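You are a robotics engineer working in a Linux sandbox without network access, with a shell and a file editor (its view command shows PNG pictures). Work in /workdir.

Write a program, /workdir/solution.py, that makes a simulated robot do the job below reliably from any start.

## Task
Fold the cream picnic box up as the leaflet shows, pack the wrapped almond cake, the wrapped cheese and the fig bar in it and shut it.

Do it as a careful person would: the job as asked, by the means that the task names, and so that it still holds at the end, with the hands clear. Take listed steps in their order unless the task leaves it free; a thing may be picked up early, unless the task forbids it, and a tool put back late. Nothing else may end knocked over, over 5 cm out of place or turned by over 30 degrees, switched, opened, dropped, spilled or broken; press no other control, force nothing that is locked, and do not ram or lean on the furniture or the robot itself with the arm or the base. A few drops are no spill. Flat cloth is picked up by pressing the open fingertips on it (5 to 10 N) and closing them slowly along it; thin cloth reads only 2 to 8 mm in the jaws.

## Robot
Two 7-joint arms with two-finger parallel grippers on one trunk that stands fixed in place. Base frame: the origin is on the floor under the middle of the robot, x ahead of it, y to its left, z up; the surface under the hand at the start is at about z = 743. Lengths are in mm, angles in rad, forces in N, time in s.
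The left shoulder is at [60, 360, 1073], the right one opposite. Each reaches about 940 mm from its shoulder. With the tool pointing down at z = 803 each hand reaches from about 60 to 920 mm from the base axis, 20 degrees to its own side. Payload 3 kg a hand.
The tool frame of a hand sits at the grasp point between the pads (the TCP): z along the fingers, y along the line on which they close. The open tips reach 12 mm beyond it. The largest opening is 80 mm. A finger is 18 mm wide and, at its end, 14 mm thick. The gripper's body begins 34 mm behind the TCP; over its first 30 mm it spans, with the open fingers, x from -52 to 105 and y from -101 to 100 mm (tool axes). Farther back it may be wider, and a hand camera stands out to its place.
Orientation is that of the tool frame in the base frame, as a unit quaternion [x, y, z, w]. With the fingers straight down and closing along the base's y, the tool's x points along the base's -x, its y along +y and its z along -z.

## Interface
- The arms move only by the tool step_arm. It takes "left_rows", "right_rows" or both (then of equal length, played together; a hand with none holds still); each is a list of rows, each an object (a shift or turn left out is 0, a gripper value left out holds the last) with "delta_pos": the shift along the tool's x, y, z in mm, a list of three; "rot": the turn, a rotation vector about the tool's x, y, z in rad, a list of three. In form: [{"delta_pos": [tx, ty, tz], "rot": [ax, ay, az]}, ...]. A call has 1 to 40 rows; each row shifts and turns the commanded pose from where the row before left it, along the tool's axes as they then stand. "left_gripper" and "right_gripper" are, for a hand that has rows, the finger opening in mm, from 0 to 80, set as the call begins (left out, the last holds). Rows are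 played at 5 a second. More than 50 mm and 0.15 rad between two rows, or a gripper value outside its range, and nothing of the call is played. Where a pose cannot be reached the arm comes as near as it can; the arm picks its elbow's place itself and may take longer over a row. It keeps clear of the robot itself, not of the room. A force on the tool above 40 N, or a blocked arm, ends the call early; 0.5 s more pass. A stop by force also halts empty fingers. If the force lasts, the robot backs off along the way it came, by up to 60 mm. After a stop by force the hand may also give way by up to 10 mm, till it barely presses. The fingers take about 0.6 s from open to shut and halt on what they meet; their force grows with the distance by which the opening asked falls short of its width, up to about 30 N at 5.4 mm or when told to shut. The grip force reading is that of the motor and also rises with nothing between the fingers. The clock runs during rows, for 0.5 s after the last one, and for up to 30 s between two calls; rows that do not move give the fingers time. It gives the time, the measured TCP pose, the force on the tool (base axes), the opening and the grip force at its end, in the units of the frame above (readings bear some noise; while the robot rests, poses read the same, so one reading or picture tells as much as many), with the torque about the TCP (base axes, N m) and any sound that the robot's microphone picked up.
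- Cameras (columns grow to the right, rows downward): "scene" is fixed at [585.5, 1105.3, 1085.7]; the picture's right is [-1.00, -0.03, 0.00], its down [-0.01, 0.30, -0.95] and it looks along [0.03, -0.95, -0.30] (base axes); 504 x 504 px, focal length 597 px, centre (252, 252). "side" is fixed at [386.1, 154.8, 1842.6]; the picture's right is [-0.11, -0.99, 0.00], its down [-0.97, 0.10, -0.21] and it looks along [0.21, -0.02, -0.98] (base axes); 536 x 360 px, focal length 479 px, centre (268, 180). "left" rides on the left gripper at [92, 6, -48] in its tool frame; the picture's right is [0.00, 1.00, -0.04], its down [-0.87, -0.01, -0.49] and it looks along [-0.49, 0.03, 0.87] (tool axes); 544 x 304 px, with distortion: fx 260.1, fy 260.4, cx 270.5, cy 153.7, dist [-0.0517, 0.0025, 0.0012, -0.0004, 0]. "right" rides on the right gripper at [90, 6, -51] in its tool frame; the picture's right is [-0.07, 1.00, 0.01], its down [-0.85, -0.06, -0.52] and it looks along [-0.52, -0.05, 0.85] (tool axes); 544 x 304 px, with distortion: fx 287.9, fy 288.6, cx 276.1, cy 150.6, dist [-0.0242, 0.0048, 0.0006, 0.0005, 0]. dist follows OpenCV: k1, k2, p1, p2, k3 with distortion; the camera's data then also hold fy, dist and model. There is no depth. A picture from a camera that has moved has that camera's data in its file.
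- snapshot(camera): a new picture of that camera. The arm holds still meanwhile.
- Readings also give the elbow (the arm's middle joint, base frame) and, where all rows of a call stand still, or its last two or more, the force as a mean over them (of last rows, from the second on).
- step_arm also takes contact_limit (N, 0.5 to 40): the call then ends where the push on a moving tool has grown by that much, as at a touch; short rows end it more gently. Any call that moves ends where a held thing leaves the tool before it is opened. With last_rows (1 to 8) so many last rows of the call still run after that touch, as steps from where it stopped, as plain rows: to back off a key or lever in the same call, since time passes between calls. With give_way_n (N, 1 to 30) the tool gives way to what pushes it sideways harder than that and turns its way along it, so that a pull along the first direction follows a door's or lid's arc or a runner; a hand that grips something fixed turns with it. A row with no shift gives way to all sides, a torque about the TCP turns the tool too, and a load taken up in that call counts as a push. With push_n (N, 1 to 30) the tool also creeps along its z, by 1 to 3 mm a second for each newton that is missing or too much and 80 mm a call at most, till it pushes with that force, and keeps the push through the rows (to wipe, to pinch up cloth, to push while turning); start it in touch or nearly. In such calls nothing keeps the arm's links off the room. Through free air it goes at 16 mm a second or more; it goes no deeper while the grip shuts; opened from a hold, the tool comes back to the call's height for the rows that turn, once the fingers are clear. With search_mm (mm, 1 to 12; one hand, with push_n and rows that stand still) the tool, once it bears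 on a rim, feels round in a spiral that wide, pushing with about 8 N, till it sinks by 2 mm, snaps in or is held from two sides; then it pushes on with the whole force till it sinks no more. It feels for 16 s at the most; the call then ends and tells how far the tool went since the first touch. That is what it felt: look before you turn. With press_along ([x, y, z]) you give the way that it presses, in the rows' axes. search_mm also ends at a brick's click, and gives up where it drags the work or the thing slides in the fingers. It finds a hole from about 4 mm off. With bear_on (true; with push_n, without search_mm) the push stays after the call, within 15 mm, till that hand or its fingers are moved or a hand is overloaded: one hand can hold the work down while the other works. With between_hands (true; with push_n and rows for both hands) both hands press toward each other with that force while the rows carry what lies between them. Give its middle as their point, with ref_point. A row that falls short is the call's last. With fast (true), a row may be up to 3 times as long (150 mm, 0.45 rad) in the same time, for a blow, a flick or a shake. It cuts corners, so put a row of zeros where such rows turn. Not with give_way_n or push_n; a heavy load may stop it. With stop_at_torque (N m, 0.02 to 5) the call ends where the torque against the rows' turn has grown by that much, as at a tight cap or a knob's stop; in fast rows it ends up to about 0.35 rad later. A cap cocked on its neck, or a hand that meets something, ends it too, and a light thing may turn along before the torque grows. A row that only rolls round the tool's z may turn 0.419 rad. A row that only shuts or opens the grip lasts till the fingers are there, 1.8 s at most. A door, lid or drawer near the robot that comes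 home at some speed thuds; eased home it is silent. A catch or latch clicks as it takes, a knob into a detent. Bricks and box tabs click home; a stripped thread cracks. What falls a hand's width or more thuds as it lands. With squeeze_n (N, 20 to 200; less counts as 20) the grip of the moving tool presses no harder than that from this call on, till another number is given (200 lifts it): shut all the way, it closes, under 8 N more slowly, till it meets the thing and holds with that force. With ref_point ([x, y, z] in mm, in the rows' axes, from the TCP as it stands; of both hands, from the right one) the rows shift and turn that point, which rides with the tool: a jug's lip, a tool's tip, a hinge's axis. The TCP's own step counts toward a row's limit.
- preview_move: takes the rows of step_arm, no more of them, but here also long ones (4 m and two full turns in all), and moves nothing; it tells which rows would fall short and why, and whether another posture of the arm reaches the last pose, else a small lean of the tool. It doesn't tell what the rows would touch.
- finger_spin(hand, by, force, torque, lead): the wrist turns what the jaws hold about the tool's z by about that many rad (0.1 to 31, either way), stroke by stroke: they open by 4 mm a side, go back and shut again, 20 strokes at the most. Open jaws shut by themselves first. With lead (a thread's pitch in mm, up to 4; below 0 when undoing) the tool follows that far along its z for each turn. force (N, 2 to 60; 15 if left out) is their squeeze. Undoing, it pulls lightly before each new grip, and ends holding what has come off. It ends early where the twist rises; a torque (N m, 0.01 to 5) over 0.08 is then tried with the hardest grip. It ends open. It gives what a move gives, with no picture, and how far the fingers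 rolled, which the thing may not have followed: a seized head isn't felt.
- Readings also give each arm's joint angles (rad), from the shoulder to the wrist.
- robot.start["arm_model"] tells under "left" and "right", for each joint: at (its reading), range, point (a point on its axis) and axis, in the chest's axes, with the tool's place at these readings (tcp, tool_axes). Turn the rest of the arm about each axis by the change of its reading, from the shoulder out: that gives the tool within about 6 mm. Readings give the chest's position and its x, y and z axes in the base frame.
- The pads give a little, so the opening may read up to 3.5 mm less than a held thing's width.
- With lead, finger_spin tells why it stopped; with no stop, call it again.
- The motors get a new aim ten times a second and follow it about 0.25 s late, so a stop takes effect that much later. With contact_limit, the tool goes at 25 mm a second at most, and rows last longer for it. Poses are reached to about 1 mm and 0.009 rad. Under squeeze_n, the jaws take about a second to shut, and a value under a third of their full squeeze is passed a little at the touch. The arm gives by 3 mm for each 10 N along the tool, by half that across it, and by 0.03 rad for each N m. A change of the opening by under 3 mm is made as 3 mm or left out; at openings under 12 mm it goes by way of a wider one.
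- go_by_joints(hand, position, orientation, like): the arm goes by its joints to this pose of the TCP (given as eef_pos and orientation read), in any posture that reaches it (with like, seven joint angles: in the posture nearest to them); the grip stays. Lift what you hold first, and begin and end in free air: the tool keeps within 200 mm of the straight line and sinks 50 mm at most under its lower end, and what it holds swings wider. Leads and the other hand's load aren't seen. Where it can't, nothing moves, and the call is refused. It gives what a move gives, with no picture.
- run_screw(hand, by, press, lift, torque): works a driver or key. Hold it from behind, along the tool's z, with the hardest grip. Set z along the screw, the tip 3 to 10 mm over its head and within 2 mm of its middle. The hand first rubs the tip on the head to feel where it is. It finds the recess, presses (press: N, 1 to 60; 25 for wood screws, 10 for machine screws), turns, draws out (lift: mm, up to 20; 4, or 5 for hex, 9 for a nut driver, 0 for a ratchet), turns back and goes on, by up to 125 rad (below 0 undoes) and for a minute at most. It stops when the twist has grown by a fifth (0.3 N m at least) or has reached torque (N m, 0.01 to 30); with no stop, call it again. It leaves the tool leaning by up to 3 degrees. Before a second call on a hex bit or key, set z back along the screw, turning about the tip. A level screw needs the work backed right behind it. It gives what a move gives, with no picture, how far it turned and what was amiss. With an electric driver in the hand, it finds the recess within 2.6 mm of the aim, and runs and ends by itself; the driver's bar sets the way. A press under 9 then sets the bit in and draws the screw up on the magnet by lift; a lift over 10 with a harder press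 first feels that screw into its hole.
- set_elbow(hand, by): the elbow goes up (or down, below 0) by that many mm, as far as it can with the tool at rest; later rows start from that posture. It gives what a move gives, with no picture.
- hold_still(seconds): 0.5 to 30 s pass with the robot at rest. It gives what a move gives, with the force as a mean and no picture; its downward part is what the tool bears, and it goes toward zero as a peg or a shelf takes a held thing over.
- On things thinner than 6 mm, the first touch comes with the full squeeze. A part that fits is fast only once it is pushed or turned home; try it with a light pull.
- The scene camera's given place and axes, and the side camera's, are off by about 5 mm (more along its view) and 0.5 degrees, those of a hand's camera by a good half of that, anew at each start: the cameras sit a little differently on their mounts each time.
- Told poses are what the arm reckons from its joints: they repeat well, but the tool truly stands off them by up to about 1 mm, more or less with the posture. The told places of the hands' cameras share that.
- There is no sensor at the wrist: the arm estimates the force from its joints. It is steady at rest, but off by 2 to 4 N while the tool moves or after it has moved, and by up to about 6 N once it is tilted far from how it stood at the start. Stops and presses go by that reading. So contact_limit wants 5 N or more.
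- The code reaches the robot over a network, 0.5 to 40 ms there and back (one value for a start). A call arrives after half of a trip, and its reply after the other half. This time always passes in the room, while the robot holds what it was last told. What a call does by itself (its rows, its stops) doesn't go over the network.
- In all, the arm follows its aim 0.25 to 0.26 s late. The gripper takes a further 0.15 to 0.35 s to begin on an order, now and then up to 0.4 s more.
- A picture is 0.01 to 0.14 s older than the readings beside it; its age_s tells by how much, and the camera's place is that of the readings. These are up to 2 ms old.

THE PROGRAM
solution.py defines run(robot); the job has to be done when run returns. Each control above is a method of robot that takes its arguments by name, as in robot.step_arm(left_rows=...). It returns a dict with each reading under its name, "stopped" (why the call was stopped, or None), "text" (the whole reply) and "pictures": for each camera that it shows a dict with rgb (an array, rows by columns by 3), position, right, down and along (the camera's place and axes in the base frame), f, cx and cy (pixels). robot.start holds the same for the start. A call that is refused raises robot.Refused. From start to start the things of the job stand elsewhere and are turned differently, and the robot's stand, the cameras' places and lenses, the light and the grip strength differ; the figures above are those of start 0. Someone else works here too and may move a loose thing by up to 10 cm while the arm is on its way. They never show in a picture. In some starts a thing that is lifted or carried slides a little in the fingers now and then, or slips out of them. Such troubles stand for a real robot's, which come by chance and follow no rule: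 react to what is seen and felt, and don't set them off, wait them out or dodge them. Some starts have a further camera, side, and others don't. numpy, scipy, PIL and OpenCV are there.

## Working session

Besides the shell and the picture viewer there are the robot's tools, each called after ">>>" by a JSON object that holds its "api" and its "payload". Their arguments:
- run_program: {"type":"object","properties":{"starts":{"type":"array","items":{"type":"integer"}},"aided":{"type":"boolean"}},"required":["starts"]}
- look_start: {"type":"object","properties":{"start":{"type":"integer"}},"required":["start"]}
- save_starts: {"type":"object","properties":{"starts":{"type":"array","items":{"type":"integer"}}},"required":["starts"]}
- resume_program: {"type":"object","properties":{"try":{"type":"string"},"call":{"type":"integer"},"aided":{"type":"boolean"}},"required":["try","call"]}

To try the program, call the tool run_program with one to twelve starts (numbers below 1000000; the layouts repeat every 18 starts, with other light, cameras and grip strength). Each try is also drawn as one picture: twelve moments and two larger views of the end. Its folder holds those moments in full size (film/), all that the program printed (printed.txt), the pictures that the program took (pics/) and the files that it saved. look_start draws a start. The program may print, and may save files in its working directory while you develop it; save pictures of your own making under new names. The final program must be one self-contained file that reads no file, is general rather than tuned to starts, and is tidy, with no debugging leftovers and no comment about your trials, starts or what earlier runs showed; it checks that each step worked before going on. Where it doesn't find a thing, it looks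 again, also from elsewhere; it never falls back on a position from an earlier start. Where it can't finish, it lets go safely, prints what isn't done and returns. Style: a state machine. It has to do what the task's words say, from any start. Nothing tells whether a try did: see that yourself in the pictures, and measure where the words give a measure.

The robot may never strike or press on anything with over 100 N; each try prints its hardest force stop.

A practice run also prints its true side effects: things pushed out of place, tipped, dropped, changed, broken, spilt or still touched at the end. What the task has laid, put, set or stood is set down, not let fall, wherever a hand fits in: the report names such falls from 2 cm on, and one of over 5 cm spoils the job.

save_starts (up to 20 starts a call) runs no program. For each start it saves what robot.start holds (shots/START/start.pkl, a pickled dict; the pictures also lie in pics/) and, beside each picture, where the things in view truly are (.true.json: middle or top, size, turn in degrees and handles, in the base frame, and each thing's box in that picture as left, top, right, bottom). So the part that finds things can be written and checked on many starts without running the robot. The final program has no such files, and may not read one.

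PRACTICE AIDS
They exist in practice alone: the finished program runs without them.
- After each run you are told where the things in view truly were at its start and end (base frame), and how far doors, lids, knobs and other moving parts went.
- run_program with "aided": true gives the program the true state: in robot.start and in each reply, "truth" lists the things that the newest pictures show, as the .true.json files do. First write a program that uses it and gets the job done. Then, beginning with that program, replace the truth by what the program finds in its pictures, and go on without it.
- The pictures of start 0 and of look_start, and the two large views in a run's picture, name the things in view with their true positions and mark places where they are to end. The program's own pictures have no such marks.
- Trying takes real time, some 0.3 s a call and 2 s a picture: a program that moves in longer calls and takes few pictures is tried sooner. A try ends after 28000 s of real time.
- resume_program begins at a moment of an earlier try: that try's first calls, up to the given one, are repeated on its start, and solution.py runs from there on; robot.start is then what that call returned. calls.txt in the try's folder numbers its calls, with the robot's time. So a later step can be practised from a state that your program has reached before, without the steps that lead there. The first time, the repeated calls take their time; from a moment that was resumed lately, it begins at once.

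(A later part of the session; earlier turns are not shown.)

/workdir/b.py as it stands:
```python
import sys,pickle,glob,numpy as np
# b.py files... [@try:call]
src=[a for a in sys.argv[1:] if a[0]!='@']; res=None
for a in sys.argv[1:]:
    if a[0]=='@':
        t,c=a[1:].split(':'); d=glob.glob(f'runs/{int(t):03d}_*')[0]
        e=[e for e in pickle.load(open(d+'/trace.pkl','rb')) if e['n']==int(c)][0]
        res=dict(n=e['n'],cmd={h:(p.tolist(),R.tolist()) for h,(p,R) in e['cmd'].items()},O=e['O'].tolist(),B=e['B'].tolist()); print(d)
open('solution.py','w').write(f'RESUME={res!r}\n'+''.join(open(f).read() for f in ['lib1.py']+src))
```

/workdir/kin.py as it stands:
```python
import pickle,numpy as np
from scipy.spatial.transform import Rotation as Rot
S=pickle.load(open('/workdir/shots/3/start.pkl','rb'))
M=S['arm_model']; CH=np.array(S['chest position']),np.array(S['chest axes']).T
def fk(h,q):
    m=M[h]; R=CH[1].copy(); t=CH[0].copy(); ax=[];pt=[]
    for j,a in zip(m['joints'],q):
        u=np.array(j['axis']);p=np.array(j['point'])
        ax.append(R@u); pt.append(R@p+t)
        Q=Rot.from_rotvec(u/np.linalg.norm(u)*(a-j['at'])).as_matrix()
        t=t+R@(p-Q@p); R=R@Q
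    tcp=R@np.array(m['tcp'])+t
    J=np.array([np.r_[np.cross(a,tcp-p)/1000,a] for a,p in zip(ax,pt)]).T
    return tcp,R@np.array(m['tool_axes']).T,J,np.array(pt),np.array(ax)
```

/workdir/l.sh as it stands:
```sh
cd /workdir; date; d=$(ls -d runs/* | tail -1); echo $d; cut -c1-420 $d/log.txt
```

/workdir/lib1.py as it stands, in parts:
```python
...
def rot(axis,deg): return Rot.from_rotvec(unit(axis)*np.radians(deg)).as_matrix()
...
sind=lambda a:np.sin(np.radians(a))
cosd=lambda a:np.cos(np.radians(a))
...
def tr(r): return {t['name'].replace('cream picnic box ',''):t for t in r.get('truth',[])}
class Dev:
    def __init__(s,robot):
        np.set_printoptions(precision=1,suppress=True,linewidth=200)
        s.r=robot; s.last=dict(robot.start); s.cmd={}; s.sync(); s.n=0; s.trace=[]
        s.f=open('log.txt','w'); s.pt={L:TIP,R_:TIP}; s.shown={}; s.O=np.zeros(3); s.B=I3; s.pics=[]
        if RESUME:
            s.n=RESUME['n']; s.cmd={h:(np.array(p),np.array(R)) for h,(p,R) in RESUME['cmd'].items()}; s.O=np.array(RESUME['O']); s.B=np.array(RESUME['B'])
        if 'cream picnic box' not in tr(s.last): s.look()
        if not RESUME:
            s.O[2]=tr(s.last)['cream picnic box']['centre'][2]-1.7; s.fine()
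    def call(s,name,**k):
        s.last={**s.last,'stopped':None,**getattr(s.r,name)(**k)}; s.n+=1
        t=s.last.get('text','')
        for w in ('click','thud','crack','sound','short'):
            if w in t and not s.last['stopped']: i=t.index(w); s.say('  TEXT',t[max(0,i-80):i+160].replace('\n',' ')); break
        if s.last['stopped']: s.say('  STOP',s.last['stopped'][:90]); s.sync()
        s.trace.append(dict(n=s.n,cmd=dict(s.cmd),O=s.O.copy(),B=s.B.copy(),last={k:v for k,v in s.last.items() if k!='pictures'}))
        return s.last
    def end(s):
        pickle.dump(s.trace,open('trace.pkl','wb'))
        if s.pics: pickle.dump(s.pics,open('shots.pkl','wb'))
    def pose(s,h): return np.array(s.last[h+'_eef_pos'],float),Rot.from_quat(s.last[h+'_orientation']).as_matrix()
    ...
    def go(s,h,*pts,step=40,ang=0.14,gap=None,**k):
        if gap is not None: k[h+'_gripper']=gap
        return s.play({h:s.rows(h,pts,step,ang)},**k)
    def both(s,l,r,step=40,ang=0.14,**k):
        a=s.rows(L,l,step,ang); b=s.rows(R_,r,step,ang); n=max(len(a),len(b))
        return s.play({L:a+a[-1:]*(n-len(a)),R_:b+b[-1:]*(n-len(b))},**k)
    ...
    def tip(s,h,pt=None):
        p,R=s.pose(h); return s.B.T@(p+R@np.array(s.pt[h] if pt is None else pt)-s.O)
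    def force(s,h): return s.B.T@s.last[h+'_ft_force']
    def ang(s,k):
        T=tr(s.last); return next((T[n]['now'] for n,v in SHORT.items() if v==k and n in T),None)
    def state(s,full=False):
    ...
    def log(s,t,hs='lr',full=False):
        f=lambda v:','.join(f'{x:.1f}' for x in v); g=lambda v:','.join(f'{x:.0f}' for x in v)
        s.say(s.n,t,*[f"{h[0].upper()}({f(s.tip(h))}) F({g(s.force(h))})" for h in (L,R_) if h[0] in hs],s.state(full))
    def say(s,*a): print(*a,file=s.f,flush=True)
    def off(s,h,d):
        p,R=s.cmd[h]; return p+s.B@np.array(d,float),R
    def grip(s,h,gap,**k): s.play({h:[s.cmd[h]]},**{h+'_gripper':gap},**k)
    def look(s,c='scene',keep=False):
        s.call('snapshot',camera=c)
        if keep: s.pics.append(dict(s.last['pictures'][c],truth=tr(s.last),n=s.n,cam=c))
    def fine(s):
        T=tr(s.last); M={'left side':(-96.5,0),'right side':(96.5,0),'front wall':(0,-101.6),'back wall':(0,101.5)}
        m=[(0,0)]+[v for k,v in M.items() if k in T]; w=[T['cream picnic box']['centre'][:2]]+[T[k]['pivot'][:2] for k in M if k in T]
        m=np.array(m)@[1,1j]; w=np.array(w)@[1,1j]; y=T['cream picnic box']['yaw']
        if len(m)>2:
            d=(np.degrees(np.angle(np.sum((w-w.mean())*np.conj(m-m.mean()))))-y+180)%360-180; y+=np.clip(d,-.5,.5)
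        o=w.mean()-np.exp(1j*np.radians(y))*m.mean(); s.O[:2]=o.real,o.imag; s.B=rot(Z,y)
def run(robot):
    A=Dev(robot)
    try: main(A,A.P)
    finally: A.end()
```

>>> {"api": "run_program", "payload": {"starts": [3], "aided": true}}

```text
start 3: the program ran to its end; ended at 136 s after 105 calls; force stops 7, the hardest at 93 N; side effects: none; picture: runs/016_start3/film.png
truly, at the start (base frame, mm): cream picnic box middle [482.0, 212.0, 741.0], turned 6.0 degrees; wrapped almond cake middle [440.0, -116.0, 760.0], turned -125.0 degrees; cream picnic box inside top [482.0, 214.0, 742.0], turned 6.0 degrees; wrapped cheese middle [520.0, -169.0, 758.0], turned -46.0 degrees; fig bar middle [561.0, -233.0, 757.0], turned -134.0 degrees; picnic serving board middle [510.0, -172.0, 744.0], turned 50.0 degrees; cream picnic box back wall middle [469.0, 339.0, 741.0], turned to -0.0 degrees (shut 90.0, open 0.0); cream picnic box right back ear middle [591.0, 351.0, 741.0], turned to 0.0 degrees (shut 90.0, open 0.0); cream picnic box right side middle [603.0, 225.0, 741.0], turned to 0.0 degrees (shut 90.0, open 0.0); cream picnic box left back ear middle [348.0, 326.0, 741.0], turned to 0.0 degrees (shut 90.0, open 0.0); cream picnic box lid middle [457.0, 460.0, 741.0], turned to 0.0 degrees (shut 90.0, open 0.0); cream picnic box left side middle [360.0, 200.0, 741.0], turned to 0.0 degrees (shut 90.0, open 0.0); cream picnic box right lid wing middle [568.0, 475.0, 741.0], turned to 0.0 degrees (shut 90.0, open 0.0); cream picnic box front wall middle [495.0, 86.0, 741.0], turned to -0.0 degrees (shut 90.0, open 0.0); cream picnic box inner wall middle [500.0, 29.0, 741.0], turned to 0.0 degrees (shut 90.0, open 0.0); cream picnic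 box right front ear middle [616.0, 98.0, 741.0], turned to -0.0 degrees (shut 90.0, open 0.0)
truly, at the end (base frame, mm): cream picnic box middle [497.0, 228.0, 741.0], turned 5.0 degrees; wrapped almond cake middle [440.0, -116.0, 760.0], turned -125.0 degrees; cream picnic box inside top [496.0, 230.0, 742.0], turned 5.0 degrees; wrapped cheese middle [520.0, -169.0, 758.0], turned -46.0 degrees; fig bar middle [561.0, -233.0, 757.0], turned -134.0 degrees; cream picnic box front wall middle [508.0, 101.0, 741.0], turned to 0.0 degrees (shut 90.0, open 0.0); cream picnic box wall top middle [511.0, 72.0, 741.0], turned to -0.0 degrees (shut 90.0, open 0.0); cream picnic box left side middle [375.0, 216.0, 741.0], turned to 0.0 degrees (shut 90.0, open 0.0); cream picnic box right side middle [618.0, 239.0, 741.0], turned to 0.0 degrees (shut 90.0, open 0.0); cream picnic box inner wall middle [514.0, 44.0, 741.0], turned to -0.0 degrees (shut 90.0, open 0.0); cream picnic box left front ear middle [387.0, 90.0, 741.0], turned to 0.0 degrees (shut 90.0, open 0.0); cream picnic box right front ear middle [630.0, 112.0, 741.0], turned to 0.0 degrees (shut 90.0, open 0.0); cream picnic box lid middle [473.0, 476.0, 741.0], turned to 0.0 degrees (shut 90.0, open 0.0); cream picnic box back wall middle [485.0, 355.0, 741.0], turned to -0.0 degrees (shut 90.0, open 0.0); cream picnic box left lid wing middle [361.0, 469.0, 741.0], turned to 0.0 degrees (shut 90.0, open 0.0); cream picnic box right lid wing middle [585.0, 490.0, 741.0], turned to 0.0 degrees (shut 90.0, open 0.0)
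truly, parts that move: cream picnic box back wall turns from 90 (shut) to 0 (open) degrees: -0 at the start, -0 to -0 on the way, -0 at the end; cream picnic box right back ear turns from 90 (shut) to 0 (open) degrees: 0 at the start, 0 to 0 on the way, 0 at the end; cream picnic box right side turns from 90 (shut) to 0 (open) degrees: 0 at the start, 0 to 0 on the way, 0 at the end; cream picnic box left back ear turns from 90 (shut) to 0 (open) degrees: 0 at the start, 0 to 0.5 on the way, 0.5 at the end; cream picnic box lid turns from 90 (shut) to 0 (open) degrees: 0 at the start, 0 to 0 on the way, 0 at the end; cream picnic box left side turns from 90 (shut) to 0 (open) degrees: 0 at the start, 0 to 0 on the way, 0 at the end; cream picnic box right lid wing turns from 90 (shut) to 0 (open) degrees: 0 at the start, 0 to 0 on the way, 0 at the end; cream picnic box front wall turns from 90 (shut) to 0 (open) degrees: -0 at the start, -0 to -0 on the way, 0 at the end
```

```bash
cd /workdir && sh l.sh
```

```text
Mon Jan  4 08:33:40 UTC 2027
runs/016_start3
  STOP stopped in row 4 (left hand): the force on the tool passed its limit at 52 N (the readings
  STOP stopped in row 5 (left hand): the force on the tool passed its limit at 59 N (the readings
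table 2 10>STOP 7>STOP 10>4,-8,9 9>2,7,8 box=[482,212,741]/6/0
  STOP stopped in row 5 (left hand): the force on the tool passed its limit at 47 N (the readings
  STOP stopped in row 5 (left hand): the force on the tool passed its limit at 75 N (the readings
table 4 14>STOP 13>STOP 17>11,-10,17 16>8,12,16 box=[483,215,741]/6/0
  STOP stopped in row 5 (left hand): the force on the tool passed its limit at 78 N (the readings
  STOP stopped in row 5 (left hand): the force on the tool passed its limit at 93 N (the readings
  STOP stopped in row 2 (left hand): the force on the tool passed its limit at 43 N (the readings
table 6 23>STOP 24>STOP -0>15,-11,23 19>14,12,21 box=[491,219,741]/6/0
flat 2 5>-3,0,7 6>1,-4,5 5>3,-0,8 7>1,3,6 box=[491,222,741]/6/0
flat 4 10>-5,0,11 9>-1,-5,11 12>6,-1,11 13>1,4,10 box=[493,222,741]/6/0
flat 6 14>-8,-0,17 14>-2,-8,17 15>7,-3,15 18>2,6,17 box=[494,223,741]/6/0
edge 2 7>-3,-1,5 5>0,-3,4 5>2,-0,5 5>-1,1,4 box=[493,222,741]/6/0
edge 4 10>-5,-0,12 11>-2,-5,11 12>3,-1,10 11>0,4,10 box=[494,223,741]/6/0
edge 6 18>-6,1,18 18>-2,-10,22 19>6,-1,16 18>-0,6,18 box=[495,225,741]/6/0
redge 2 2>-5,-2,8 4>-1,-2,5 4>1,0,4 4>-1,2,4 box=[494,225,741]/6/0
redge 4 6>-4,-1,9 7>-1,-4,7 4>1,-3,5 4>-0,4,6 box=[495,226,741]/6/0
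redge 6 11>-6,1,12 11>-2,-3,13 10>4,-1,10 10>-2,2,10 box=[497,228,741]/5/0
```

```bash
cd /workdir
cat > t8.py <<'EOF'
RL=rot(X,-42)@rot(Z,90)
def hold(A,h,x,y,R,n=24,bias=(0,0),z=15):
    P=A.P; A.pt[h]=TIP; A.go(h,P(x,y,z,R)); f0=A.force(h)*0.5
    A.go(h,P(x,y,z-11,R),step=3)
    for i in range(5):
        f=A.force(h)-f0
        e=np.r_[bias,n]-f
        if abs(e[2])<2.5 and np.linalg.norm(e[:2])<2.5: break
        d=np.clip(e/np.array([2.8,2.8,3.6]),-4,4)
        if f[2]<8: d[:2]=0
        A.go(h,A.off(h,-d),step=2)
    A.log(f'hold{i}',h[0])
def side(A,sg,pre=15):
    P=A.P; h=R_; R=rot(Y,2.8*sg)@rot(Z,90); pt=(0,-40*sg,12); A.pt[h]=pt; y=-38
    A.both([P(-15*sg,30,70,RL)],[P(sg*152,y-30,80,R,pt)],left_gripper=80,right_gripper=80)
    hold(A,L,-15*sg,30,RL,bias=(-6*sg,0))
    A.go(h,P(sg*152,y,25,R,pt),P(sg*152,y,12,R,pt),P(sg*152,y,5,R,pt))
    A.go(h,P(sg*152,y,-1.5,R,pt),step=2); A.log('table','r')
    z0=A.tip(h)[2]+0.5
    A.go(h,P(sg*152,y,z0,R,pt),P(sg*148,y,z0,R,pt),P(sg*142,y,z0,R,pt),step=1.5); A.log('edge','r')
    r=45.5
    for i in range(3):
        f=sg*A.force(h)[0]
        if f>pre-1.5: break
        r-=min(5,(pre-f)/2.2); A.go(h,P(sg*(96.5+r),y,z0,R,pt),step=1); A.log('edge')
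    arc=lambda a,r,dz:P(sg*(96.5+r*cosd(a)),y,z0+r*sind(a)+dz,R,pt)
    c=sg*A.tip(h)[0]-51.5; d=51.5+c-96.5-r
    arc2=lambda a:P(sg*(c+(51.5-d)*cosd(a)),y,1.0+(51.5-d)*sind(a),R,pt)
    for b in (16,32,48):
        A.go(h,*[arc2(a) for a in range(b-14,b+1,2)]); A.log(f'arc{b}')
    A.go(h,arc2(40),arc2(32),arc(26,48,0),arc(24,58,0),step=3); A.log('released')
    k='LR'[sg>0]
    if A.ang(k) is not None and A.ang(k)<8: return False
    y=-60
    A.go(h,P(sg*152,y,8,R,pt),step=8)
    for b in (45,60,75,90):
        A.go(h,*[arc(a,49,-12) for a in range(b-10,b+1,5)],step=5); A.log(f'push{b}','r')
    A.go(h,P(sg*125,y,36,R,pt),step=4); A.log('released','r')
    for x in (84,80,76,72):
        A.go(h,P(sg*x,y,40,R,pt),step=4); A.log(f'push{x}','r')
        A.go(h,P(sg*115,y,40,R,pt),step=4); A.log('released','r')
        if (A.ang(k) or 0)>86: break
    A.both([A.off(L,(0,0,12)),A.off(L,(0,20,50)),P(0,150,150,RL)],[A.off(h,(0,0,40))],step=20); A.fine()
    return True
def drag(A,x,y,w):
    P=A.P; h=R_; A.pt[h]=TIP; R=rot(Z,90)
    A.go(h,P(-96.5,0,75,R),gap=40); A.go(h,P(-96.5,0,25,R),step=15); A.grip(h,0); A.log('gripped','r'); A.say(A.last['right_finger_gap'],A.last['right_gripper_force'])
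    A.O[:2]=x,y; A.B=rot(Z,w)
    A.go(h,A.off(h,(0,0,3)),P(-96.5,0,28,R),step=10,ang=0.05); A.log('dragged','r')
    A.grip(h,40); A.go(h,P(-96.5,0,80,R),step=20); A.log('let go','r'); A.fine()
def main(A,P):
    if not side(A,-1): return
    drag(A,550,270,-10); drag(A,530,260,5)
    side(A,1)
EOF
python3 b.py t8.py
```

```text
(no output)
```

>>> {"api": "run_program", "payload": {"starts": [3], "aided": true}}

```text
start 3: the program ran to its end; ended at 23 s after 13 calls; force stops 0; side effects: wj box is still touched; picture: runs/017_start3/film.png
truly, at the start (base frame, mm): cream picnic box middle [482.0, 212.0, 741.0], turned 6.0 degrees; wrapped almond cake middle [440.0, -116.0, 760.0], turned -125.0 degrees; cream picnic box inside top [482.0, 214.0, 742.0], turned 6.0 degrees; wrapped cheese middle [520.0, -169.0, 758.0], turned -46.0 degrees; fig bar middle [561.0, -233.0, 757.0], turned -134.0 degrees; picnic serving board middle [510.0, -172.0, 744.0], turned 50.0 degrees; cream picnic box back wall middle [469.0, 339.0, 741.0], turned to -0.0 degrees (shut 90.0, open 0.0); cream picnic box right back ear middle [591.0, 351.0, 741.0], turned to 0.0 degrees (shut 90.0, open 0.0); cream picnic box right side middle [603.0, 225.0, 741.0], turned to 0.0 degrees (shut 90.0, open 0.0); cream picnic box left back ear middle [348.0, 326.0, 741.0], turned to 0.0 degrees (shut 90.0, open 0.0); cream picnic box lid middle [457.0, 460.0, 741.0], turned to 0.0 degrees (shut 90.0, open 0.0); cream picnic box left side middle [360.0, 200.0, 741.0], turned to 0.0 degrees (shut 90.0, open 0.0); cream picnic box right lid wing middle [568.0, 475.0, 741.0], turned to 0.0 degrees (shut 90.0, open 0.0); cream picnic box front wall middle [495.0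, 86.0, 741.0], turned to -0.0 degrees (shut 90.0, open 0.0); cream picnic box inner wall middle [500.0, 29.0, 741.0], turned to 0.0 degrees (shut 90.0, open 0.0); cream picnic box right front ear middle [616.0, 98.0, 741.0], turned to -0.0 degrees (shut 90.0, open 0.0)
truly, at the end (base frame, mm): cream picnic box middle [482.0, 213.0, 741.0], turned 6.0 degrees; wrapped almond cake middle [440.0, -116.0, 760.0], turned -125.0 degrees; cream picnic box inside top [482.0, 215.0, 742.0], turned 6.0 degrees; wrapped cheese middle [520.0, -169.0, 758.0], turned -46.0 degrees; fig bar middle [561.0, -233.0, 757.0], turned -134.0 degrees; cream picnic box left side middle [361.0, 200.0, 741.0], turned to 0.9 degrees (shut 90.0, open 0.0); cream picnic box back wall middle [469.0, 339.0, 741.0], turned to 0.0 degrees (shut 90.0, open 0.0); cream picnic box left front ear middle [374.0, 73.0, 741.0], turned to 0.0 degrees (shut 90.0, open 0.0); cream picnic box right side middle [604.0, 226.0, 741.0], turned to 0.0 degrees (shut 90.0, open 0.0); cream picnic box right back ear middle [590.0, 352.0, 741.0], turned to 0.0 degrees (shut 90.0, open 0.0); cream picnic box front wall middle [496.0, 86.0, 741.0], turned to 0.0 degrees (shut 90.0, open 0.0); cream picnic box left back ear middle [347.0, 326.0, 741.0], turned to 0.0 degrees (shut 90.0, open 0.0); cream picnic box wall top middle [499.0, 58.0, 741.0], turned to -0.0 degrees (shut 90.0, open 0.0); cream picnic box inner wall middle [502.0, 29.0, 741.0], turned to -0.0 degrees (shut 90.0, open 0.0); cream picnic box right front ear middle [617.0, 99.0, 741.0], turned to 0.0 degrees (shut 90.0, open 0.0); cream picnic box lid middle [456.0, 461.0, 741.0], turned to -0.0 degrees (shut 90.0, open 0.0)
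truly, parts that move: cream picnic box back wall turns from 90 (shut) to 0 (open) degrees: -0 at the start, -0 to -0 on the way, 0 at the end; cream picnic box right back ear turns from 90 (shut) to 0 (open) degrees: 0 at the start, 0 to 0 on the way, 0 at the end; cream picnic box right side turns from 90 (shut) to 0 (open) degrees: 0 at the start, 0 to 0 on the way, 0 at the end; cream picnic box left back ear turns from 90 (shut) to 0 (open) degrees: 0 at the start, 0 to 0 on the way, 0 at the end; cream picnic box lid turns from 90 (shut) to 0 (open) degrees: 0 at the start, 0 to 0 on the way, -0 at the end; cream picnic box left side turns from 90 (shut) to 0 (open) degrees: 0 at the start, 0 to 0.9 on the way, 0.9 at the end; cream picnic box right lid wing turns from 90 (shut) to 0 (open) degrees: 0 at the start, 0 to 0 on the way, 0 at the end; cream picnic box front wall turns from 90 (shut) to 0 (open) degrees: -0 at the start, -0 to -0 on the way, 0 at the end
```

```bash
cd /workdir && sh l.sh
```

```text
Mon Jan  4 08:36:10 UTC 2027
runs/017_start3
5 hold2 L(14.9,30.3,8.0) F(7,-1,23) box=[482,212,741]/6/0
7 table R(-152.4,-38.4,0.8) F(-2,-1,2) 
8 edge R(-147.4,-37.9,1.7) F(-12,-2,1) 
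9 edge L(14.7,30.4,8.0) F(7,-1,23) R(-147.2,-37.8,1.6) F(-14,-2,2) 
10 arc16 L(14.9,30.8,8.0) F(6,-1,23) R(-139.2,-38.4,13.3) F(-0,-0,-0) L=1 box=[482,213,741]/6/0
11 arc32 L(14.8,30.8,8.0) F(6,-0,23) R(-134.0,-38.4,24.6) F(-1,1,-1) 
12 arc48 L(14.7,30.8,8.0) F(6,-0,24) R(-126.0,-37.6,34.6) F(-1,1,-1) 
13 released L(14.6,30.9,8.0) F(6,-0,23) R(-148.8,-38.4,25.2) F(-1,1,-1) 
```

```bash
cd /workdir && cat > t10.py <<'EOF'
def main(A,P):
    h=R_; sg=-1; R=rot(Y,2.8*sg)@rot(Z,90); pt=(0,-40*sg,12); A.pt[h]=pt; y=-38
    def lg(t):
        a=A.ang('L'); p=A.tip(h); f=A.force(h); r=np.array([-p[0]-96.3,p[2]-1.6])
        A.say(A.n,t,f"L={a} rad={r@[cosd(a),sind(a)]:.1f} tan={r@[-sind(a),cosd(a)]:.1f} F={-f[0]:.1f},{-f[2]:.1f}")
    A.look('right')
    for d,top in ((4,9),(4,15),(4,21),(4,30)):
        A.go(h,P(-152,y,-1,R,pt),step=2); A.go(h,P(-152,y,0.4,R,pt),P(-148+d,y,0.4,R,pt),step=1.2); lg('edge')
        a0=A.ang('L')
        arc=lambda a:P(-(96.3+51.5*cosd(a)-d),y,0.4+51.5*(sind(a)-sind(a0))+min(1.5,(a-a0)*.15),R,pt)
        for a in range(3,top+1,3):
            if a>a0+1: A.go(h,arc(a),step=1.5); lg(f' up{a}')
        for a in range(top-5,-3,-5):
            if a<a0: break
            A.go(h,arc(a),step=1.5); lg(f' dn{a}')
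            if a<top-12: break
        A.go(h,A.off(h,(-d-5,0,0)),step=1.2); lg('rel')
EOF
python3 b.py t10.py @17:7
```

```text
runs/017_start3
```

>>> {"api": "resume_program", "payload": {"try": "017_start3", "call": 7, "aided": true}}

```text
start 3: the program ran to its end; ended at 69 s after 47 calls; force stops 1, the hardest at 68 N; side effects: wj box is still touched; picture: runs/018_start3/film.png
truly, at the start (base frame, mm): cream picnic box middle [482.0, 212.0, 741.0], turned 6.0 degrees; wrapped almond cake middle [440.0, -116.0, 760.0], turned -125.0 degrees; cream picnic box inside top [482.0, 214.0, 742.0], turned 6.0 degrees; wrapped cheese middle [520.0, -169.0, 758.0], turned -46.0 degrees; fig bar middle [561.0, -233.0, 757.0], turned -134.0 degrees; picnic serving board middle [510.0, -172.0, 744.0], turned 50.0 degrees; cream picnic box back wall middle [469.0, 339.0, 741.0], turned to -0.0 degrees (shut 90.0, open 0.0); cream picnic box right back ear middle [591.0, 351.0, 741.0], turned to 0.0 degrees (shut 90.0, open 0.0); cream picnic box right side middle [603.0, 225.0, 741.0], turned to 0.0 degrees (shut 90.0, open 0.0); cream picnic box left back ear middle [348.0, 326.0, 741.0], turned to 0.0 degrees (shut 90.0, open 0.0); cream picnic box lid middle [457.0, 460.0, 741.0], turned to 0.0 degrees (shut 90.0, open 0.0); cream picnic box left side middle [360.0, 200.0, 741.0], turned to 0.0 degrees (shut 90.0, open 0.0); cream picnic box right lid wing middle [568.0, 475.0, 741.0], turned to 0.0 degrees (shut 90.0, open 0.0); cream picnic box front wall middle [495.0, 86.0, 741.0], turned to -0.0 degrees (shut 90.0, open 0.0); cream picnic box inner wall middle [500.0, 29.0, 741.0], turned to 0.0 degrees (shut 90.0, open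 0.0); cream picnic box right front ear middle [616.0, 98.0, 741.0], turned to -0.0 degrees (shut 90.0, open 0.0)
truly, at the end (base frame, mm): cream picnic box middle [486.0, 214.0, 741.0], turned 6.0 degrees; wrapped almond cake middle [440.0, -116.0, 760.0], turned -125.0 degrees; cream picnic box inside top [485.0, 215.0, 742.0], turned 6.0 degrees; wrapped cheese middle [520.0, -169.0, 758.0], turned -46.0 degrees; fig bar middle [561.0, -233.0, 757.0], turned -134.0 degrees; cream picnic box left side middle [364.0, 200.0, 741.0], turned to 0.3 degrees (shut 90.0, open 0.0); cream picnic box back wall middle [472.0, 340.0, 741.0], turned to -0.0 degrees (shut 90.0, open 0.0); cream picnic box left front ear middle [378.0, 74.0, 741.0], turned to 0.0 degrees (shut 90.0, open 0.0); cream picnic box right side middle [607.0, 227.0, 741.0], turned to 0.0 degrees (shut 90.0, open 0.0); cream picnic box right back ear middle [593.0, 353.0, 741.0], turned to 0.0 degrees (shut 90.0, open 0.0); cream picnic box front wall middle [499.0, 87.0, 741.0], turned to 0.1 degrees (shut 90.0, open 0.0); cream picnic box left back ear middle [351.0, 326.0, 741.0], turned to 0.5 degrees (shut 90.0, open 0.0); cream picnic box wall top middle [502.0, 58.0, 741.0], turned to -0.1 degrees (shut 90.0, open 0.0); cream picnic box inner wall middle [505.0, 30.0, 741.0], turned to 0.0 degrees (shut 90.0, open 0.0); cream picnic box right front ear middle [621.0, 100.0, 741.0], turned to -0.0 degrees (shut 90.0, open 0.0); cream picnic box lid middle [459.0, 461.0, 741.0], turned to 0.0 degrees (shut 90.0, open 0.0)
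truly, parts that move: cream picnic box back wall turns from 90 (shut) to 0 (open) degrees: -0 at the start, -0 to -0 on the way, -0 at the end; cream picnic box right back ear turns from 90 (shut) to 0 (open) degrees: 0 at the start, 0 to 0 on the way, 0 at the end; cream picnic box right side turns from 90 (shut) to 0 (open) degrees: 0 at the start, 0 to 0 on the way, 0 at the end; cream picnic box left back ear turns from 90 (shut) to 0 (open) degrees: 0 at the start, 0 to 0.5 on the way, 0.5 at the end; cream picnic box lid turns from 90 (shut) to 0 (open) degrees: 0 at the start, 0 to 0 on the way, 0 at the end; cream picnic box left side turns from 90 (shut) to 0 (open) degrees: 0 at the start, 0 to 0.4 on the way, 0.3 at the end; cream picnic box right lid wing turns from 90 (shut) to 0 (open) degrees: 0 at the start, 0 to 0 on the way, 0 at the end; cream picnic box front wall turns from 90 (shut) to 0 (open) degrees: -0 at the start, -0 to 0.1 on the way, 0.1 at the end
```

```bash
cd /workdir && sh l.sh
```

```text
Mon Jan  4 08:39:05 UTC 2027
runs/018_start3
10 edge L=-0.0 rad=51.1 tan=-1.1 F=8.9,-0.2
  STOP stopped in row 3 (left hand): the force on the tool passed its limit at 68 N (the readings
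11  up3 L=0.4 rad=51.4 tan=-1.3 F=2.0,1.1
12  up6 L=0.4 rad=47.4 tan=4.3 F=1.6,0.1
13  up9 L=0.4 rad=47.7 tan=8.1 F=1.1,1.0
14  dn4 L=0.4 rad=47.4 tan=3.0 F=0.5,0.6
15 rel L=0.4 rad=56.1 tan=3.0 F=-0.1,1.5
17 edge L=0.2 rad=49.1 tan=-1.3 F=3.9,-1.3
18  up3 L=0.3 rad=47.7 tan=1.2 F=1.5,-0.0
19  up6 L=0.3 rad=48.0 tan=4.2 F=1.4,0.9
20  up9 L=0.3 rad=47.0 tan=6.7 F=2.1,1.6
21  up12 L=0.3 rad=47.4 tan=9.7 F=2.4,1.2
22  up15 L=0.3 rad=46.5 tan=13.1 F=1.9,1.1
23  dn10 L=0.3 rad=47.7 tan=8.4 F=1.5,1.1
24  dn5 L=0.3 rad=48.2 tan=2.7 F=1.2,1.2
25 rel L=0.3 rad=57.1 tan=3.1 F=1.4,1.6
27 edge L=0.3 rad=47.7 tan=-1.4 F=1.1,0.6
28  up3 L=0.3 rad=48.2 tan=1.3 F=1.1,1.8
29  up6 L=0.3 rad=48.4 tan=3.8 F=0.8,1.8
30  up9 L=0.3 rad=47.2 tan=6.8 F=0.9,1.5
31  up12 L=0.3 rad=47.3 tan=9.5 F=0.6,1.4
32  up15 L=0.3 rad=46.0 tan=12.0 F=0.5,1.5
33  up18 L=0.3 rad=46.1 tan=15.0 F=1.3,0.6
34  up21 L=0.3 rad=44.4 tan=17.5 F=1.3,1.0
35  dn16 L=0.3 rad=46.1 tan=13.5 F=1.7,0.5
36  dn11 L=0.3 rad=46.9 tan=9.6 F=1.7,0.7
37  dn6 L=0.3 rad=47.3 tan=3.8 F=1.3,0.4
38 rel L=0.3 rad=56.1 tan=4.1 F=0.8,0.4
40 edge L=0.3 rad=49.2 tan=-1.2 F=3.8,-3.1
41  up3 L=0.3 rad=47.9 tan=0.9 F=0.4,0.6
42  up6 L=0.3 rad=47.8 tan=3.6 F=0.5,1.5
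43  up9 L=0.3 rad=47.8 tan=7.2 F=0.7,1.1
44  up12 L=0.3 rad=46.9 tan=9.6 F=0.3,0.8
45  up15 L=0.3 rad=45.9 tan=12.1 F=0.8,1.1
46  up18 L=0.3 rad=46.0 tan=14.6 F=0.5,1.0
47  up21 L=0.3 rad=44.6 tan=17.3 F=0.3,-0.0
48  up24 L=0.3 rad=43.6 tan=20.0 F=0.0,0.2
49  up27 L=0.3 rad=42.8 tan=22.4 F=0.8,0.2
50  up30 L=0.3 rad=41.5 tan=25.3 F=0.9,-0.0
51  dn25 L=0.3 rad=44.0 tan=20.9 F=1.1,0.2
52  dn20 L=0.3 rad=45.6 tan=16.8 F=0.9,1.0
53  dn15 L=0.3 rad=46.6 tan=12.9 F=0.8,0.9
54 rel L=0.3 rad=55.4 tan=13.3 F=1.3,1.3
```

```bash
cd /workdir && python3 -c "
from kin import *
np.set_printoptions(precision=2,suppress=True,linewidth=200)
for d,ns,hs in (('016',range(1,26),['left']),('018',(9,10,11,12),['left','right'])):
  T=pickle.load(open(f'runs/{d}_start3/trace.pkl','rb'))
  for e in T:
    if e['n'] not in ns: continue
    for h in hs:
        r=e['last']; p=np.array(r[h+'_eef_pos']); R=Rot.from_quat(r[h+'_orientation']).as_matrix()
        c=[e['B'].T@(p+R@np.array([x,y,12])-e['O']) for y in (-53,53) for x in (-8.6,8.6)]
        print(d,e['n'],h[0],r['t'],c[0][:2],np.array([k[2] for k in c]),r[h+'_ft_force'],r[h+'_moment'],r[h+'_finger_gap'],(r['stopped'] or '')[70:78])
"
```

```text
016 1 l 4.5 [-252.51   37.24] [ 5.05  5.03 10.6  10.58] [0.5, -1.1, 0.9] [-0.06, 0.07, 0.18] 79.9 
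016 2 l 5.6 [-253.15   37.07] [0.18 0.15 4.07 4.04] [-1.1, -2.0, 10.0] [-0.07, 0.78, 0.12] 79.9 
016 3 l 6.8 [-250.02   36.59] [0.26 0.21 3.4  3.35] [-0.2, 0.1, -0.2] [0.02, 0.06, 0.08] 79.9 t 52 N (
016 4 l 7.5 [-251.04   36.7 ] [0.1  0.11 4.31 4.32] [0.3, -1.1, 7.0] [0.1, 0.53, 0.02] 79.9 
016 5 l 8.9 [-248.23   40.06] [0.53 0.5  4.12 4.09] [0.6, -0.3, -0.1] [0.02, 0.14, 0.01] 79.9 t 59 N (
016 6 l 9.6 [-248.43   39.97] [0.1  0.11 4.31 4.32] [1.2, -1.6, 9.6] [-0.04, 0.59, 0.17] 79.9 
016 7 l 10.9 [-252.62   43.47] [0.18 0.11 4.51 4.44] [4.7, -7.5, 9.4] [0.09, 0.48, 0.39] 79.2 
016 8 l 11.7 [-252.48   43.45] [0.2  0.21 4.41 4.42] [2.3, -3.7, 8.8] [0.14, 0.48, 0.24] 79.5 
016 9 l 13.2 [-253.26   40.58] [-0.17 -0.08  4.51  4.59] [1.0, 7.2, 7.5] [0.04, 0.51, -0.41] 79.5 
016 10 l 14.1 [-253.22   40.46] [0.18 0.18 3.63 3.63] [2.1, -1.9, 14.5] [-0.08, 0.86, -0.03] 79.5 
016 11 l 15.5 [-250.02   38.19] [0.23 0.23 3.38 3.38] [0.4, -1.7, 4.5] [-0.06, 0.22, 0.12] 79.9 t 47 N (
016 12 l 16.4 [-251.76   39.49] [0.43 0.43 3.58 3.58] [1.5, -2.0, 12.6] [-0.18, 0.77, 0.12] 79.5 
016 13 l 17.8 [-249.53   42.9 ] [0.48 0.48 3.33 3.33] [0.5, -2.4, 5.2] [0.1, 0.16, 0.14] 79.9 t 75 N (
016 14 l 18.7 [-250.6    41.51] [0.19 0.21 3.2  3.22] [2.9, -2.3, 16.6] [-0.02, 0.75, 0.0] 79.5 
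016 15 l 19.8 [-251.62   41.51] [ 0.02 -0.04  3.45  3.4 ] [12.3, -8.7, 16.7] [-0.03, 0.7, 0.41] 77.3 
016 16 l 20.8 [-251.25   41.45] [0.09 0.11 3.1  3.12] [6.0, 1.6, 16.3] [-0.01, 0.69, 0.1] 78.4 
016 17 l 21.9 [-251.65   41.04] [0.03 0.15 3.67 3.78] [7.2, 12.5, 15.5] [0.1, 0.67, -0.55] 78.1 
016 18 l 22.8 [-251.54   41.07] [0.05 0.1  2.91 2.96] [5.8, 2.5, 23.3] [0.09, 0.87, -0.38] 78.4 
016 19 l 24.4 [-248.2    39.26] [0.91 0.9  3.31 3.29] [0.3, 1.2, 0.7] [-0.11, -0.1, -0.2] 79.9 t 78 N (
016 20 l 25.4 [-248.82   39.4 ] [0.05 0.1  2.91 2.96] [0.2, -2.0, 23.6] [-0.24, 0.85, -0.15] 79.5 
016 21 l 27.1 [-245.18   45.5 ] [0.08 0.08 2.93 2.93] [-2.0, -2.0, 15.1] [0.12, 0.6, -0.05] 79.9 t 93 N (
016 22 l 28.0 [-246.12   42.51] [0.19 0.24 2.76 2.81] [0.1, 0.3, -0.1] [0.08, 0.09, -0.01] 79.9 t 43 N (
016 23 l 29.5 [-249.     43.05] [0.35 0.21 4.2  4.07] [15.9, -9.7, 22.8] [0.03, 1.0, 0.4] 76.6 
016 24 l 30.4 [-248.24   43.42] [0.27 0.21 3.4  3.35] [5.1, -2.8, 19.1] [0.05, 0.94, 0.2] 78.8 
016 25 l 31.9 [-249.38   43.06] [0.07 0.16 3.85 3.94] [12.4, 12.9, 20.6] [0.13, 0.91, -0.59] 77.0 
018 9 l 10.8 [67.87 36.64] [ 2.4  13.95  2.27 13.82] [6.6, -0.6, 23.5] [0.08, 0.15, 0.0] 79.5 
018 9 r 10.8 [-59.28 -29.76] [4.61 4.57 0.25 0.21] [-2.1, -0.1, 1.0] [-0.01, -0.24, 0.05] 79.9 
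018 10 l 13.1 [67.77 36.65] [ 2.4  13.95  2.27 13.82] [6.7, -0.7, 22.9] [0.06, 0.18, 0.03] 79.5 
018 10 r 13.1 [-54.5 -29.6] [ 4.22  4.21  0.01 -0.  ] [-8.6, -3.3, 0.2] [-0.22, -0.25, 0.05] 79.9 
018 11 l 14.2 [68.26 37.59] [ 2.65 14.22  2.61 14.18] [0.5, -0.8, 2.3] [0.14, 0.01, 0.0] 79.9 t 68 N (
018 11 r 14.2 [-54.86 -27.89] [4.51 4.47 0.15 0.11] [-2.1, 0.5, -1.1] [-0.17, -0.2, 0.05] 79.9 t 68 N (
018 12 l 15.9 [68.21 37.29] [ 2.49 14.03  2.58 14.12] [0.2, -1.5, 2.3] [0.14, -0.02, 0.01] 79.9 
018 12 r 15.9 [-50.76 -29.34] [10.11 10.07  5.75  5.71] [-1.6, 0.2, -0.1] [-0.1, -0.21, -0.14] 79.9 
```

```bash
cd /workdir && cat > t9.py <<'EOF'
def main(A,P):
    for h,x,y,R,zc,name in ((L,-225,45,rot(Y,-2.8)@rot(Z,-90),2.6,'table'),(L,-225,45,rot(Y,-10)@rot(X,5)@rot(Z,-90),10,'tablecorner'),
                            (L,-103,45,rot(Y,-2)@rot(Z,-90),4.5,'cardedge'),(L,-10,45,rot(Y,-2)@rot(Z,-90),4.5,'cardmid'),(L,-100,45,rot(Y,-10)@rot(X,5)@rot(Z,-70),12.7,'cardedgecorner'),
                            (R_,-225,-45,rot(Y,-2.8)@rot(Z,90),2.6,'rtable')):
        A.go(h,P(x,y,60,R),P(x,y,zc+6,R))
        for d in (2,3):
            out=[]
            for dx,dy in ((10,0),(10,10),(0,10),(0,0)):
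                t=A.tip(h); A.go(h,P(t[0],t[1],zc-d,R),step=3); f=A.force(h)
                ok=A.go(h,P(x+dx,y+dy,zc-d,R),step=2)
                out.append(f"{f[2]:.0f}>"+(','.join(f'{v:.0f}' for v in A.force(h)) if ok else 'STOP'))
            A.say(name,d,*out,A.state())
        A.go(h,A.off(h,(0,0,30)),step=15); A.fine()
        if name=='cardedgecorner': A.go(h,P(0,250,150))
EOF
python3 b.py t9.py
```

```text
(no output)
```

>>> {"api": "run_program", "payload": {"starts": [3], "aided": true}}

```text
start 3: the program ran to its end; ended at 638 s after 120 calls; force stops 0; side effects: none; picture: runs/019_start3/film.png
truly, at the start (base frame, mm): cream picnic box middle [482.0, 212.0, 741.0], turned 6.0 degrees; wrapped almond cake middle [440.0, -116.0, 760.0], turned -125.0 degrees; cream picnic box inside top [482.0, 214.0, 742.0], turned 6.0 degrees; wrapped cheese middle [520.0, -169.0, 758.0], turned -46.0 degrees; fig bar middle [561.0, -233.0, 757.0], turned -134.0 degrees; picnic serving board middle [510.0, -172.0, 744.0], turned 50.0 degrees; cream picnic box back wall middle [469.0, 339.0, 741.0], turned to -0.0 degrees (shut 90.0, open 0.0); cream picnic box right back ear middle [591.0, 351.0, 741.0], turned to 0.0 degrees (shut 90.0, open 0.0); cream picnic box right side middle [603.0, 225.0, 741.0], turned to 0.0 degrees (shut 90.0, open 0.0); cream picnic box left back ear middle [348.0, 326.0, 741.0], turned to 0.0 degrees (shut 90.0, open 0.0); cream picnic box lid middle [457.0, 460.0, 741.0], turned to 0.0 degrees (shut 90.0, open 0.0); cream picnic box left side middle [360.0, 200.0, 741.0], turned to 0.0 degrees (shut 90.0, open 0.0); cream picnic box right lid wing middle [568.0, 475.0, 741.0], turned to 0.0 degrees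 (shut 90.0, open 0.0); cream picnic box front wall middle [495.0, 86.0, 741.0], turned to -0.0 degrees (shut 90.0, open 0.0); cream picnic box inner wall middle [500.0, 29.0, 741.0], turned to 0.0 degrees (shut 90.0, open 0.0); cream picnic box right front ear middle [616.0, 98.0, 741.0], turned to -0.0 degrees (shut 90.0, open 0.0)
truly, at the end (base frame, mm): cream picnic box middle [482.0, 212.0, 741.0], turned 6.0 degrees; wrapped almond cake middle [440.0, -116.0, 760.0], turned -125.0 degrees; cream picnic box inside top [482.0, 214.0, 742.0], turned 6.0 degrees; wrapped cheese middle [520.0, -169.0, 758.0], turned -46.0 degrees; fig bar middle [561.0, -233.0, 757.0], turned -134.0 degrees; cream picnic box left front ear middle [373.0, 73.0, 741.0], turned to -0.0 degrees (shut 90.0, open 0.0); cream picnic box left side middle [360.0, 200.0, 741.0], turned to 0.0 degrees (shut 90.0, open 0.0); cream picnic box front wall middle [495.0, 86.0, 741.0], turned to -0.0 degrees (shut 90.0, open 0.0); cream picnic box wall top middle [498.0, 57.0, 741.0], turned to -0.0 degrees (shut 90.0, open 0.0); cream picnic box inner wall middle [500.0, 29.0, 741.0], turned to 0.0 degrees (shut 90.0, open 0.0); cream picnic box lid middle [457.0, 460.0, 741.0], turned to 0.0 degrees (shut 90.0, open 0.0); cream picnic box lid flap middle [445.0, 577.0, 741.0], turned to 0.0 degrees (shut 90.0, open 0.0); cream picnic box right lid wing middle [568.0, 475.0, 741.0], turned to 0.0 degrees (shut 90.0, open 0.0); cream picnic box left back ear middle [348.0, 326.0, 741.0], turned to 0.0 degrees (shut 90.0, open 0.0); cream picnic box left lid wing middle [345.0, 453.0, 741.0], turned to 0.0 degrees (shut 90.0, open 0.0); cream picnic box right front ear middle [616.0, 98.0, 741.0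], turned to -0.0 degrees (shut 90.0, open 0.0)
truly, parts that move: cream picnic box back wall turns from 90 (shut) to 0 (open) degrees: -0 at the start, -0 to -0 on the way, -0 at the end; cream picnic box right back ear turns from 90 (shut) to 0 (open) degrees: 0 at the start, 0 to 0 on the way, 0 at the end; cream picnic box right side turns from 90 (shut) to 0 (open) degrees: 0 at the start, 0 to 0 on the way, 0 at the end; cream picnic box left back ear turns from 90 (shut) to 0 (open) degrees: 0 at the start, 0 to 0 on the way, 0 at the end; cream picnic box lid turns from 90 (shut) to 0 (open) degrees: 0 at the start, 0 to 0 on the way, 0 at the end; cream picnic box left side turns from 90 (shut) to 0 (open) degrees: 0 at the start, 0 to 0 on the way, 0 at the end; cream picnic box right lid wing turns from 90 (shut) to 0 (open) degrees: 0 at the start, 0 to 0 on the way, 0 at the end; cream picnic box front wall turns from 90 (shut) to 0 (open) degrees: -0 at the start, -0 to -0 on the way, -0 at the end
```

```bash
cd /workdir && sh l.sh
```

```text
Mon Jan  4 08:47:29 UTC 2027
runs/019_start3
  TEXT  far as the arm can: row 10 (row 10: joint 4 at its end (1 is at the shoulder); short by 22.0 mm and 0.087 rad) right_eef_pos: [645.0, -176.1, 988.8] right_orientation: [0.0, 1.0, 0.0, 0.0] right_ft_force: [-0.6, 0.2, 0.5] right_moment: [-0
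table 2 -0>-0,1,0 -0>0,-0,-1 0>1,0,0 0>1,0,-0 box=[482,212,741]/6/0
table 3 1>1,-0,-0 0>1,0,0 0>1,-0,-0 1>0,0,0 
  TEXT  far as the arm can: row 28 (row 28: joint 4 at its end (1 is at the shoulder); short by 3.0 mm and 0.0 rad) right_eef_pos: [645.1, -176.1, 988.8] right_orientation: [0.0, 1.0, 0.0, 0.0] right_ft_force: [-0.9, 0.4, -1.7] right_moment: [-0.1
tablecorner 2 0>2,0,1 0>1,0,-0 -0>1,0,-1 -1>0,-0,-0 
tablecorner 3 -1>1,-0,0 0>1,0,0 -0>2,0,-0 -0>1,0,0 
cardedge 2 1>0,0,-1 0>2,-0,1 1>-0,-0,-0 -1>-0,1,0 
cardedge 3 1>0,-1,0 0>-0,0,1 1>1,-1,0 2>1,0,0 
cardmid 2 1>0,0,-0 0>1,0,0 0>0,-0,1 0>1,-0,-1 
cardmid 3 1>-0,-0,1 1>0,0,0 1>0,1,0 1>-0,0,0 
cardedgecorner 2 0>1,-1,-0 -1>0,0,-0 0>-0,1,0 -0>1,1,-0 
cardedgecorner 3 0>1,0,0 0>-0,-1,0 1>0,0,0 0>0,0,-0 
  TEXT oached as far as the arm can: row 12 (row 12: the arm would meet the other arm; short by 34.0 mm and 0.105 rad) right joints allow a turn about the tool's z of: [0.698, -2.618] chest position: [-0.0, 0.2, 1073.1] chest axes: [[1.0, 0.0001, 
rtable 2 -0>-1,-0,-2 -2>-2,0,-1 -2>-2,-1,-1 -1>-0,-1,-0 
rtable 3 -2>-1,-1,-0 -1>0,-0,-1 -0>-1,-0,-2 -1>-1,-1,-1 
  TEXT proached as far as the arm can: row 1 (row 1: the arm would meet the other arm; short by 15.0 mm and 0.0 rad) right joints allow a turn about the tool's z of: [1.571, -4.014] chest position: [-0.0, 0.2, 1073.1] chest axes: [[1.0, 0.0, 0.0],
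```

```bash
cd /workdir && python3 - <<'EOF'
s=open('lib1.py').read()
s=s.replace("""        for w in ('click','thud','crack','sound','short'):
            if w in t and not s.last['stopped']: i=t.index(w); s.say('  TEXT',t[max(0,i-80):i+160].replace('\\n',' ')); break
""","""        for ln in t.split('\\n'):
            if any(w in ln for w in ('click','thud','crack','sound','short','heard')): s.say('  TEXT',s.n,ln[:260])
        if 'short by' in t and name=='step_arm':
            s.shorts+=1
            for h in (L,R_):
                if h+'_rows' in k: s.cmd[h]=s.pose(h)
""").replace("s.n=0;","s.n=0; s.shorts=0;").replace("        return s.last\n    def end","        if s.shorts>3 or s.last['stopped'] and s.strict: raise Quit\n        return s.last\n    def end").replace("class Dev:\n","class Quit(Exception): pass\nclass Dev:\n    strict=True\n").replace("    finally: A.end()","    except Quit: A.log('quit')\n    finally: A.end()")
open('lib1.py','w').write(s)
s=open('t9.py').read()
s=s.replace("def main(A,P):\n","def main(A,P):\n    A.strict=False\n").replace("P(0,250,150)","P(50,300,200)")
open('t9.py','w').write(s)
EOF
python3 b.py t9.py
```

```text
(no output)
```

>>> {"api": "run_program", "payload": {"starts": [12], "aided": true}}

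```text
start 12: the program ran to its end; ended at 139 s after 109 calls; force stops 4, the hardest at 64 N; side effects: none; picture: runs/020_start12/film.png
truly, at the start (base frame, mm): cream picnic box middle [651.0, 251.0, 745.0], turned 10.0 degrees; wrapped almond cake middle [603.0, -173.0, 765.0], turned -34.0 degrees; cream picnic box inside top [651.0, 253.0, 747.0], turned 10.0 degrees; wrapped cheese middle [654.0, -97.0, 763.0], turned -88.0 degrees; fig bar middle [735.0, -69.0, 764.0], turned 129.0 degrees; cream picnic box left side middle [531.0, 231.0, 745.0], turned to 0.0 degrees (shut 90.0, open 0.0); picnic serving board middle [671.0, -119.0, 749.0], turned 133.0 degrees; cream picnic box left back ear middle [510.0, 356.0, 745.0], turned to 0.0 degrees (shut 90.0, open 0.0); cream picnic box back wall middle [630.0, 377.0, 745.0], turned to -0.0 degrees (shut 90.0, open 0.0); cream picnic box left front ear middle [552.0, 105.0, 745.0], turned to -0.0 degrees (shut 90.0, open 0.0); cream picnic box front wall middle [672.0, 126.0, 745.0], turned to -0.0 degrees (shut 90.0, open 0.0); cream picnic box left lid wing middle [498.0, 482.0, 745.0], turned to 0.0 degrees (shut 90.0, open 0.0); cream picnic box right side middle [772.0, 272.0, 745.0], turned to 0.0 degrees (shut 90.0, open 0.0); cream picnic box lid middle [610.0, 497.0, 745.0], turned to 0.0 degrees (shut 90.0, open 0.0); cream picnic box right back ear middle [750.0, 397.0, 745.0], turned to 0.0 degrees (shut 90.0, open 0.0); cream picnic box wall top middle [677.0, 97.0, 745.0], turned to -0.0 degrees (shut 90.0, open 0.0)
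truly, at the end (base frame, mm): cream picnic box middle [652.0, 253.0, 745.0], turned 9.0 degrees; wrapped almond cake middle [603.0, -173.0, 765.0], turned -34.0 degrees; cream picnic box inside top [652.0, 255.0, 747.0], turned 9.0 degrees; wrapped cheese middle [654.0, -97.0, 763.0], turned -88.0 degrees; fig bar middle [735.0, -69.0, 764.0], turned 129.0 degrees; cream picnic box left side middle [531.0, 234.0, 745.0], turned to -0.0 degrees (shut 90.0, open 0.0); cream picnic box left front ear middle [551.0, 108.0, 745.0], turned to 0.0 degrees (shut 90.0, open 0.0); cream picnic box left back ear middle [512.0, 359.0, 745.0], turned to 0.2 degrees (shut 90.0, open 0.0); cream picnic box lid middle [613.0, 499.0, 745.0], turned to 0.0 degrees (shut 90.0, open 0.0); cream picnic box right lid wing middle [723.0, 520.0, 745.0], turned to 0.0 degrees (shut 90.0, open 0.0); cream picnic box lid flap middle [595.0, 616.0, 745.0], turned to 0.0 degrees (shut 90.0, open 0.0); cream picnic box front wall middle [672.0, 128.0, 745.0], turned to 0.0 degrees (shut 90.0, open 0.0); cream picnic box wall top middle [676.0, 99.0, 745.0], turned to -0.0 degrees (shut 90.0, open 0.0); cream picnic box inner wall middle [681.0, 71.0, 745.0], turned to -0.0 degrees (shut 90.0, open 0.0); cream picnic box left lid wing middle [502.0, 485.0, 745.0], turned to 0.0 degrees (shut 90.0, open 0.0); cream picnic box back wall middle [632.0, 379.0, 745.0], turned to -0.0 degrees (shut 90.0, open 0.0)
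truly, parts that move: cream picnic box left side turns from 90 (shut) to 0 (open) degrees: 0 at the start, 0 to 0 on the way, -0 at the end; cream picnic box left back ear turns from 90 (shut) to 0 (open) degrees: 0 at the start, 0 to 0.2 on the way, 0.2 at the end; cream picnic box back wall turns from 90 (shut) to 0 (open) degrees: -0 at the start, -0 to -0 on the way, -0 at the end; cream picnic box left front ear turns from 90 (shut) to 0 (open) degrees: -0 at the start, -0 to -0 on the way, 0 at the end; cream picnic box front wall turns from 90 (shut) to 0 (open) degrees: -0 at the start, -0 to -0 on the way, 0 at the end; cream picnic box left lid wing turns from 90 (shut) to 0 (open) degrees: 0 at the start, 0 to 0 on the way, 0 at the end; cream picnic box right side turns from 90 (shut) to 0 (open) degrees: 0 at the start, 0 to 0 on the way, 0 at the end; cream picnic box lid turns from 90 (shut) to 0 (open) degrees: 0 at the start, 0 to 0 on the way, 0 at the end
```

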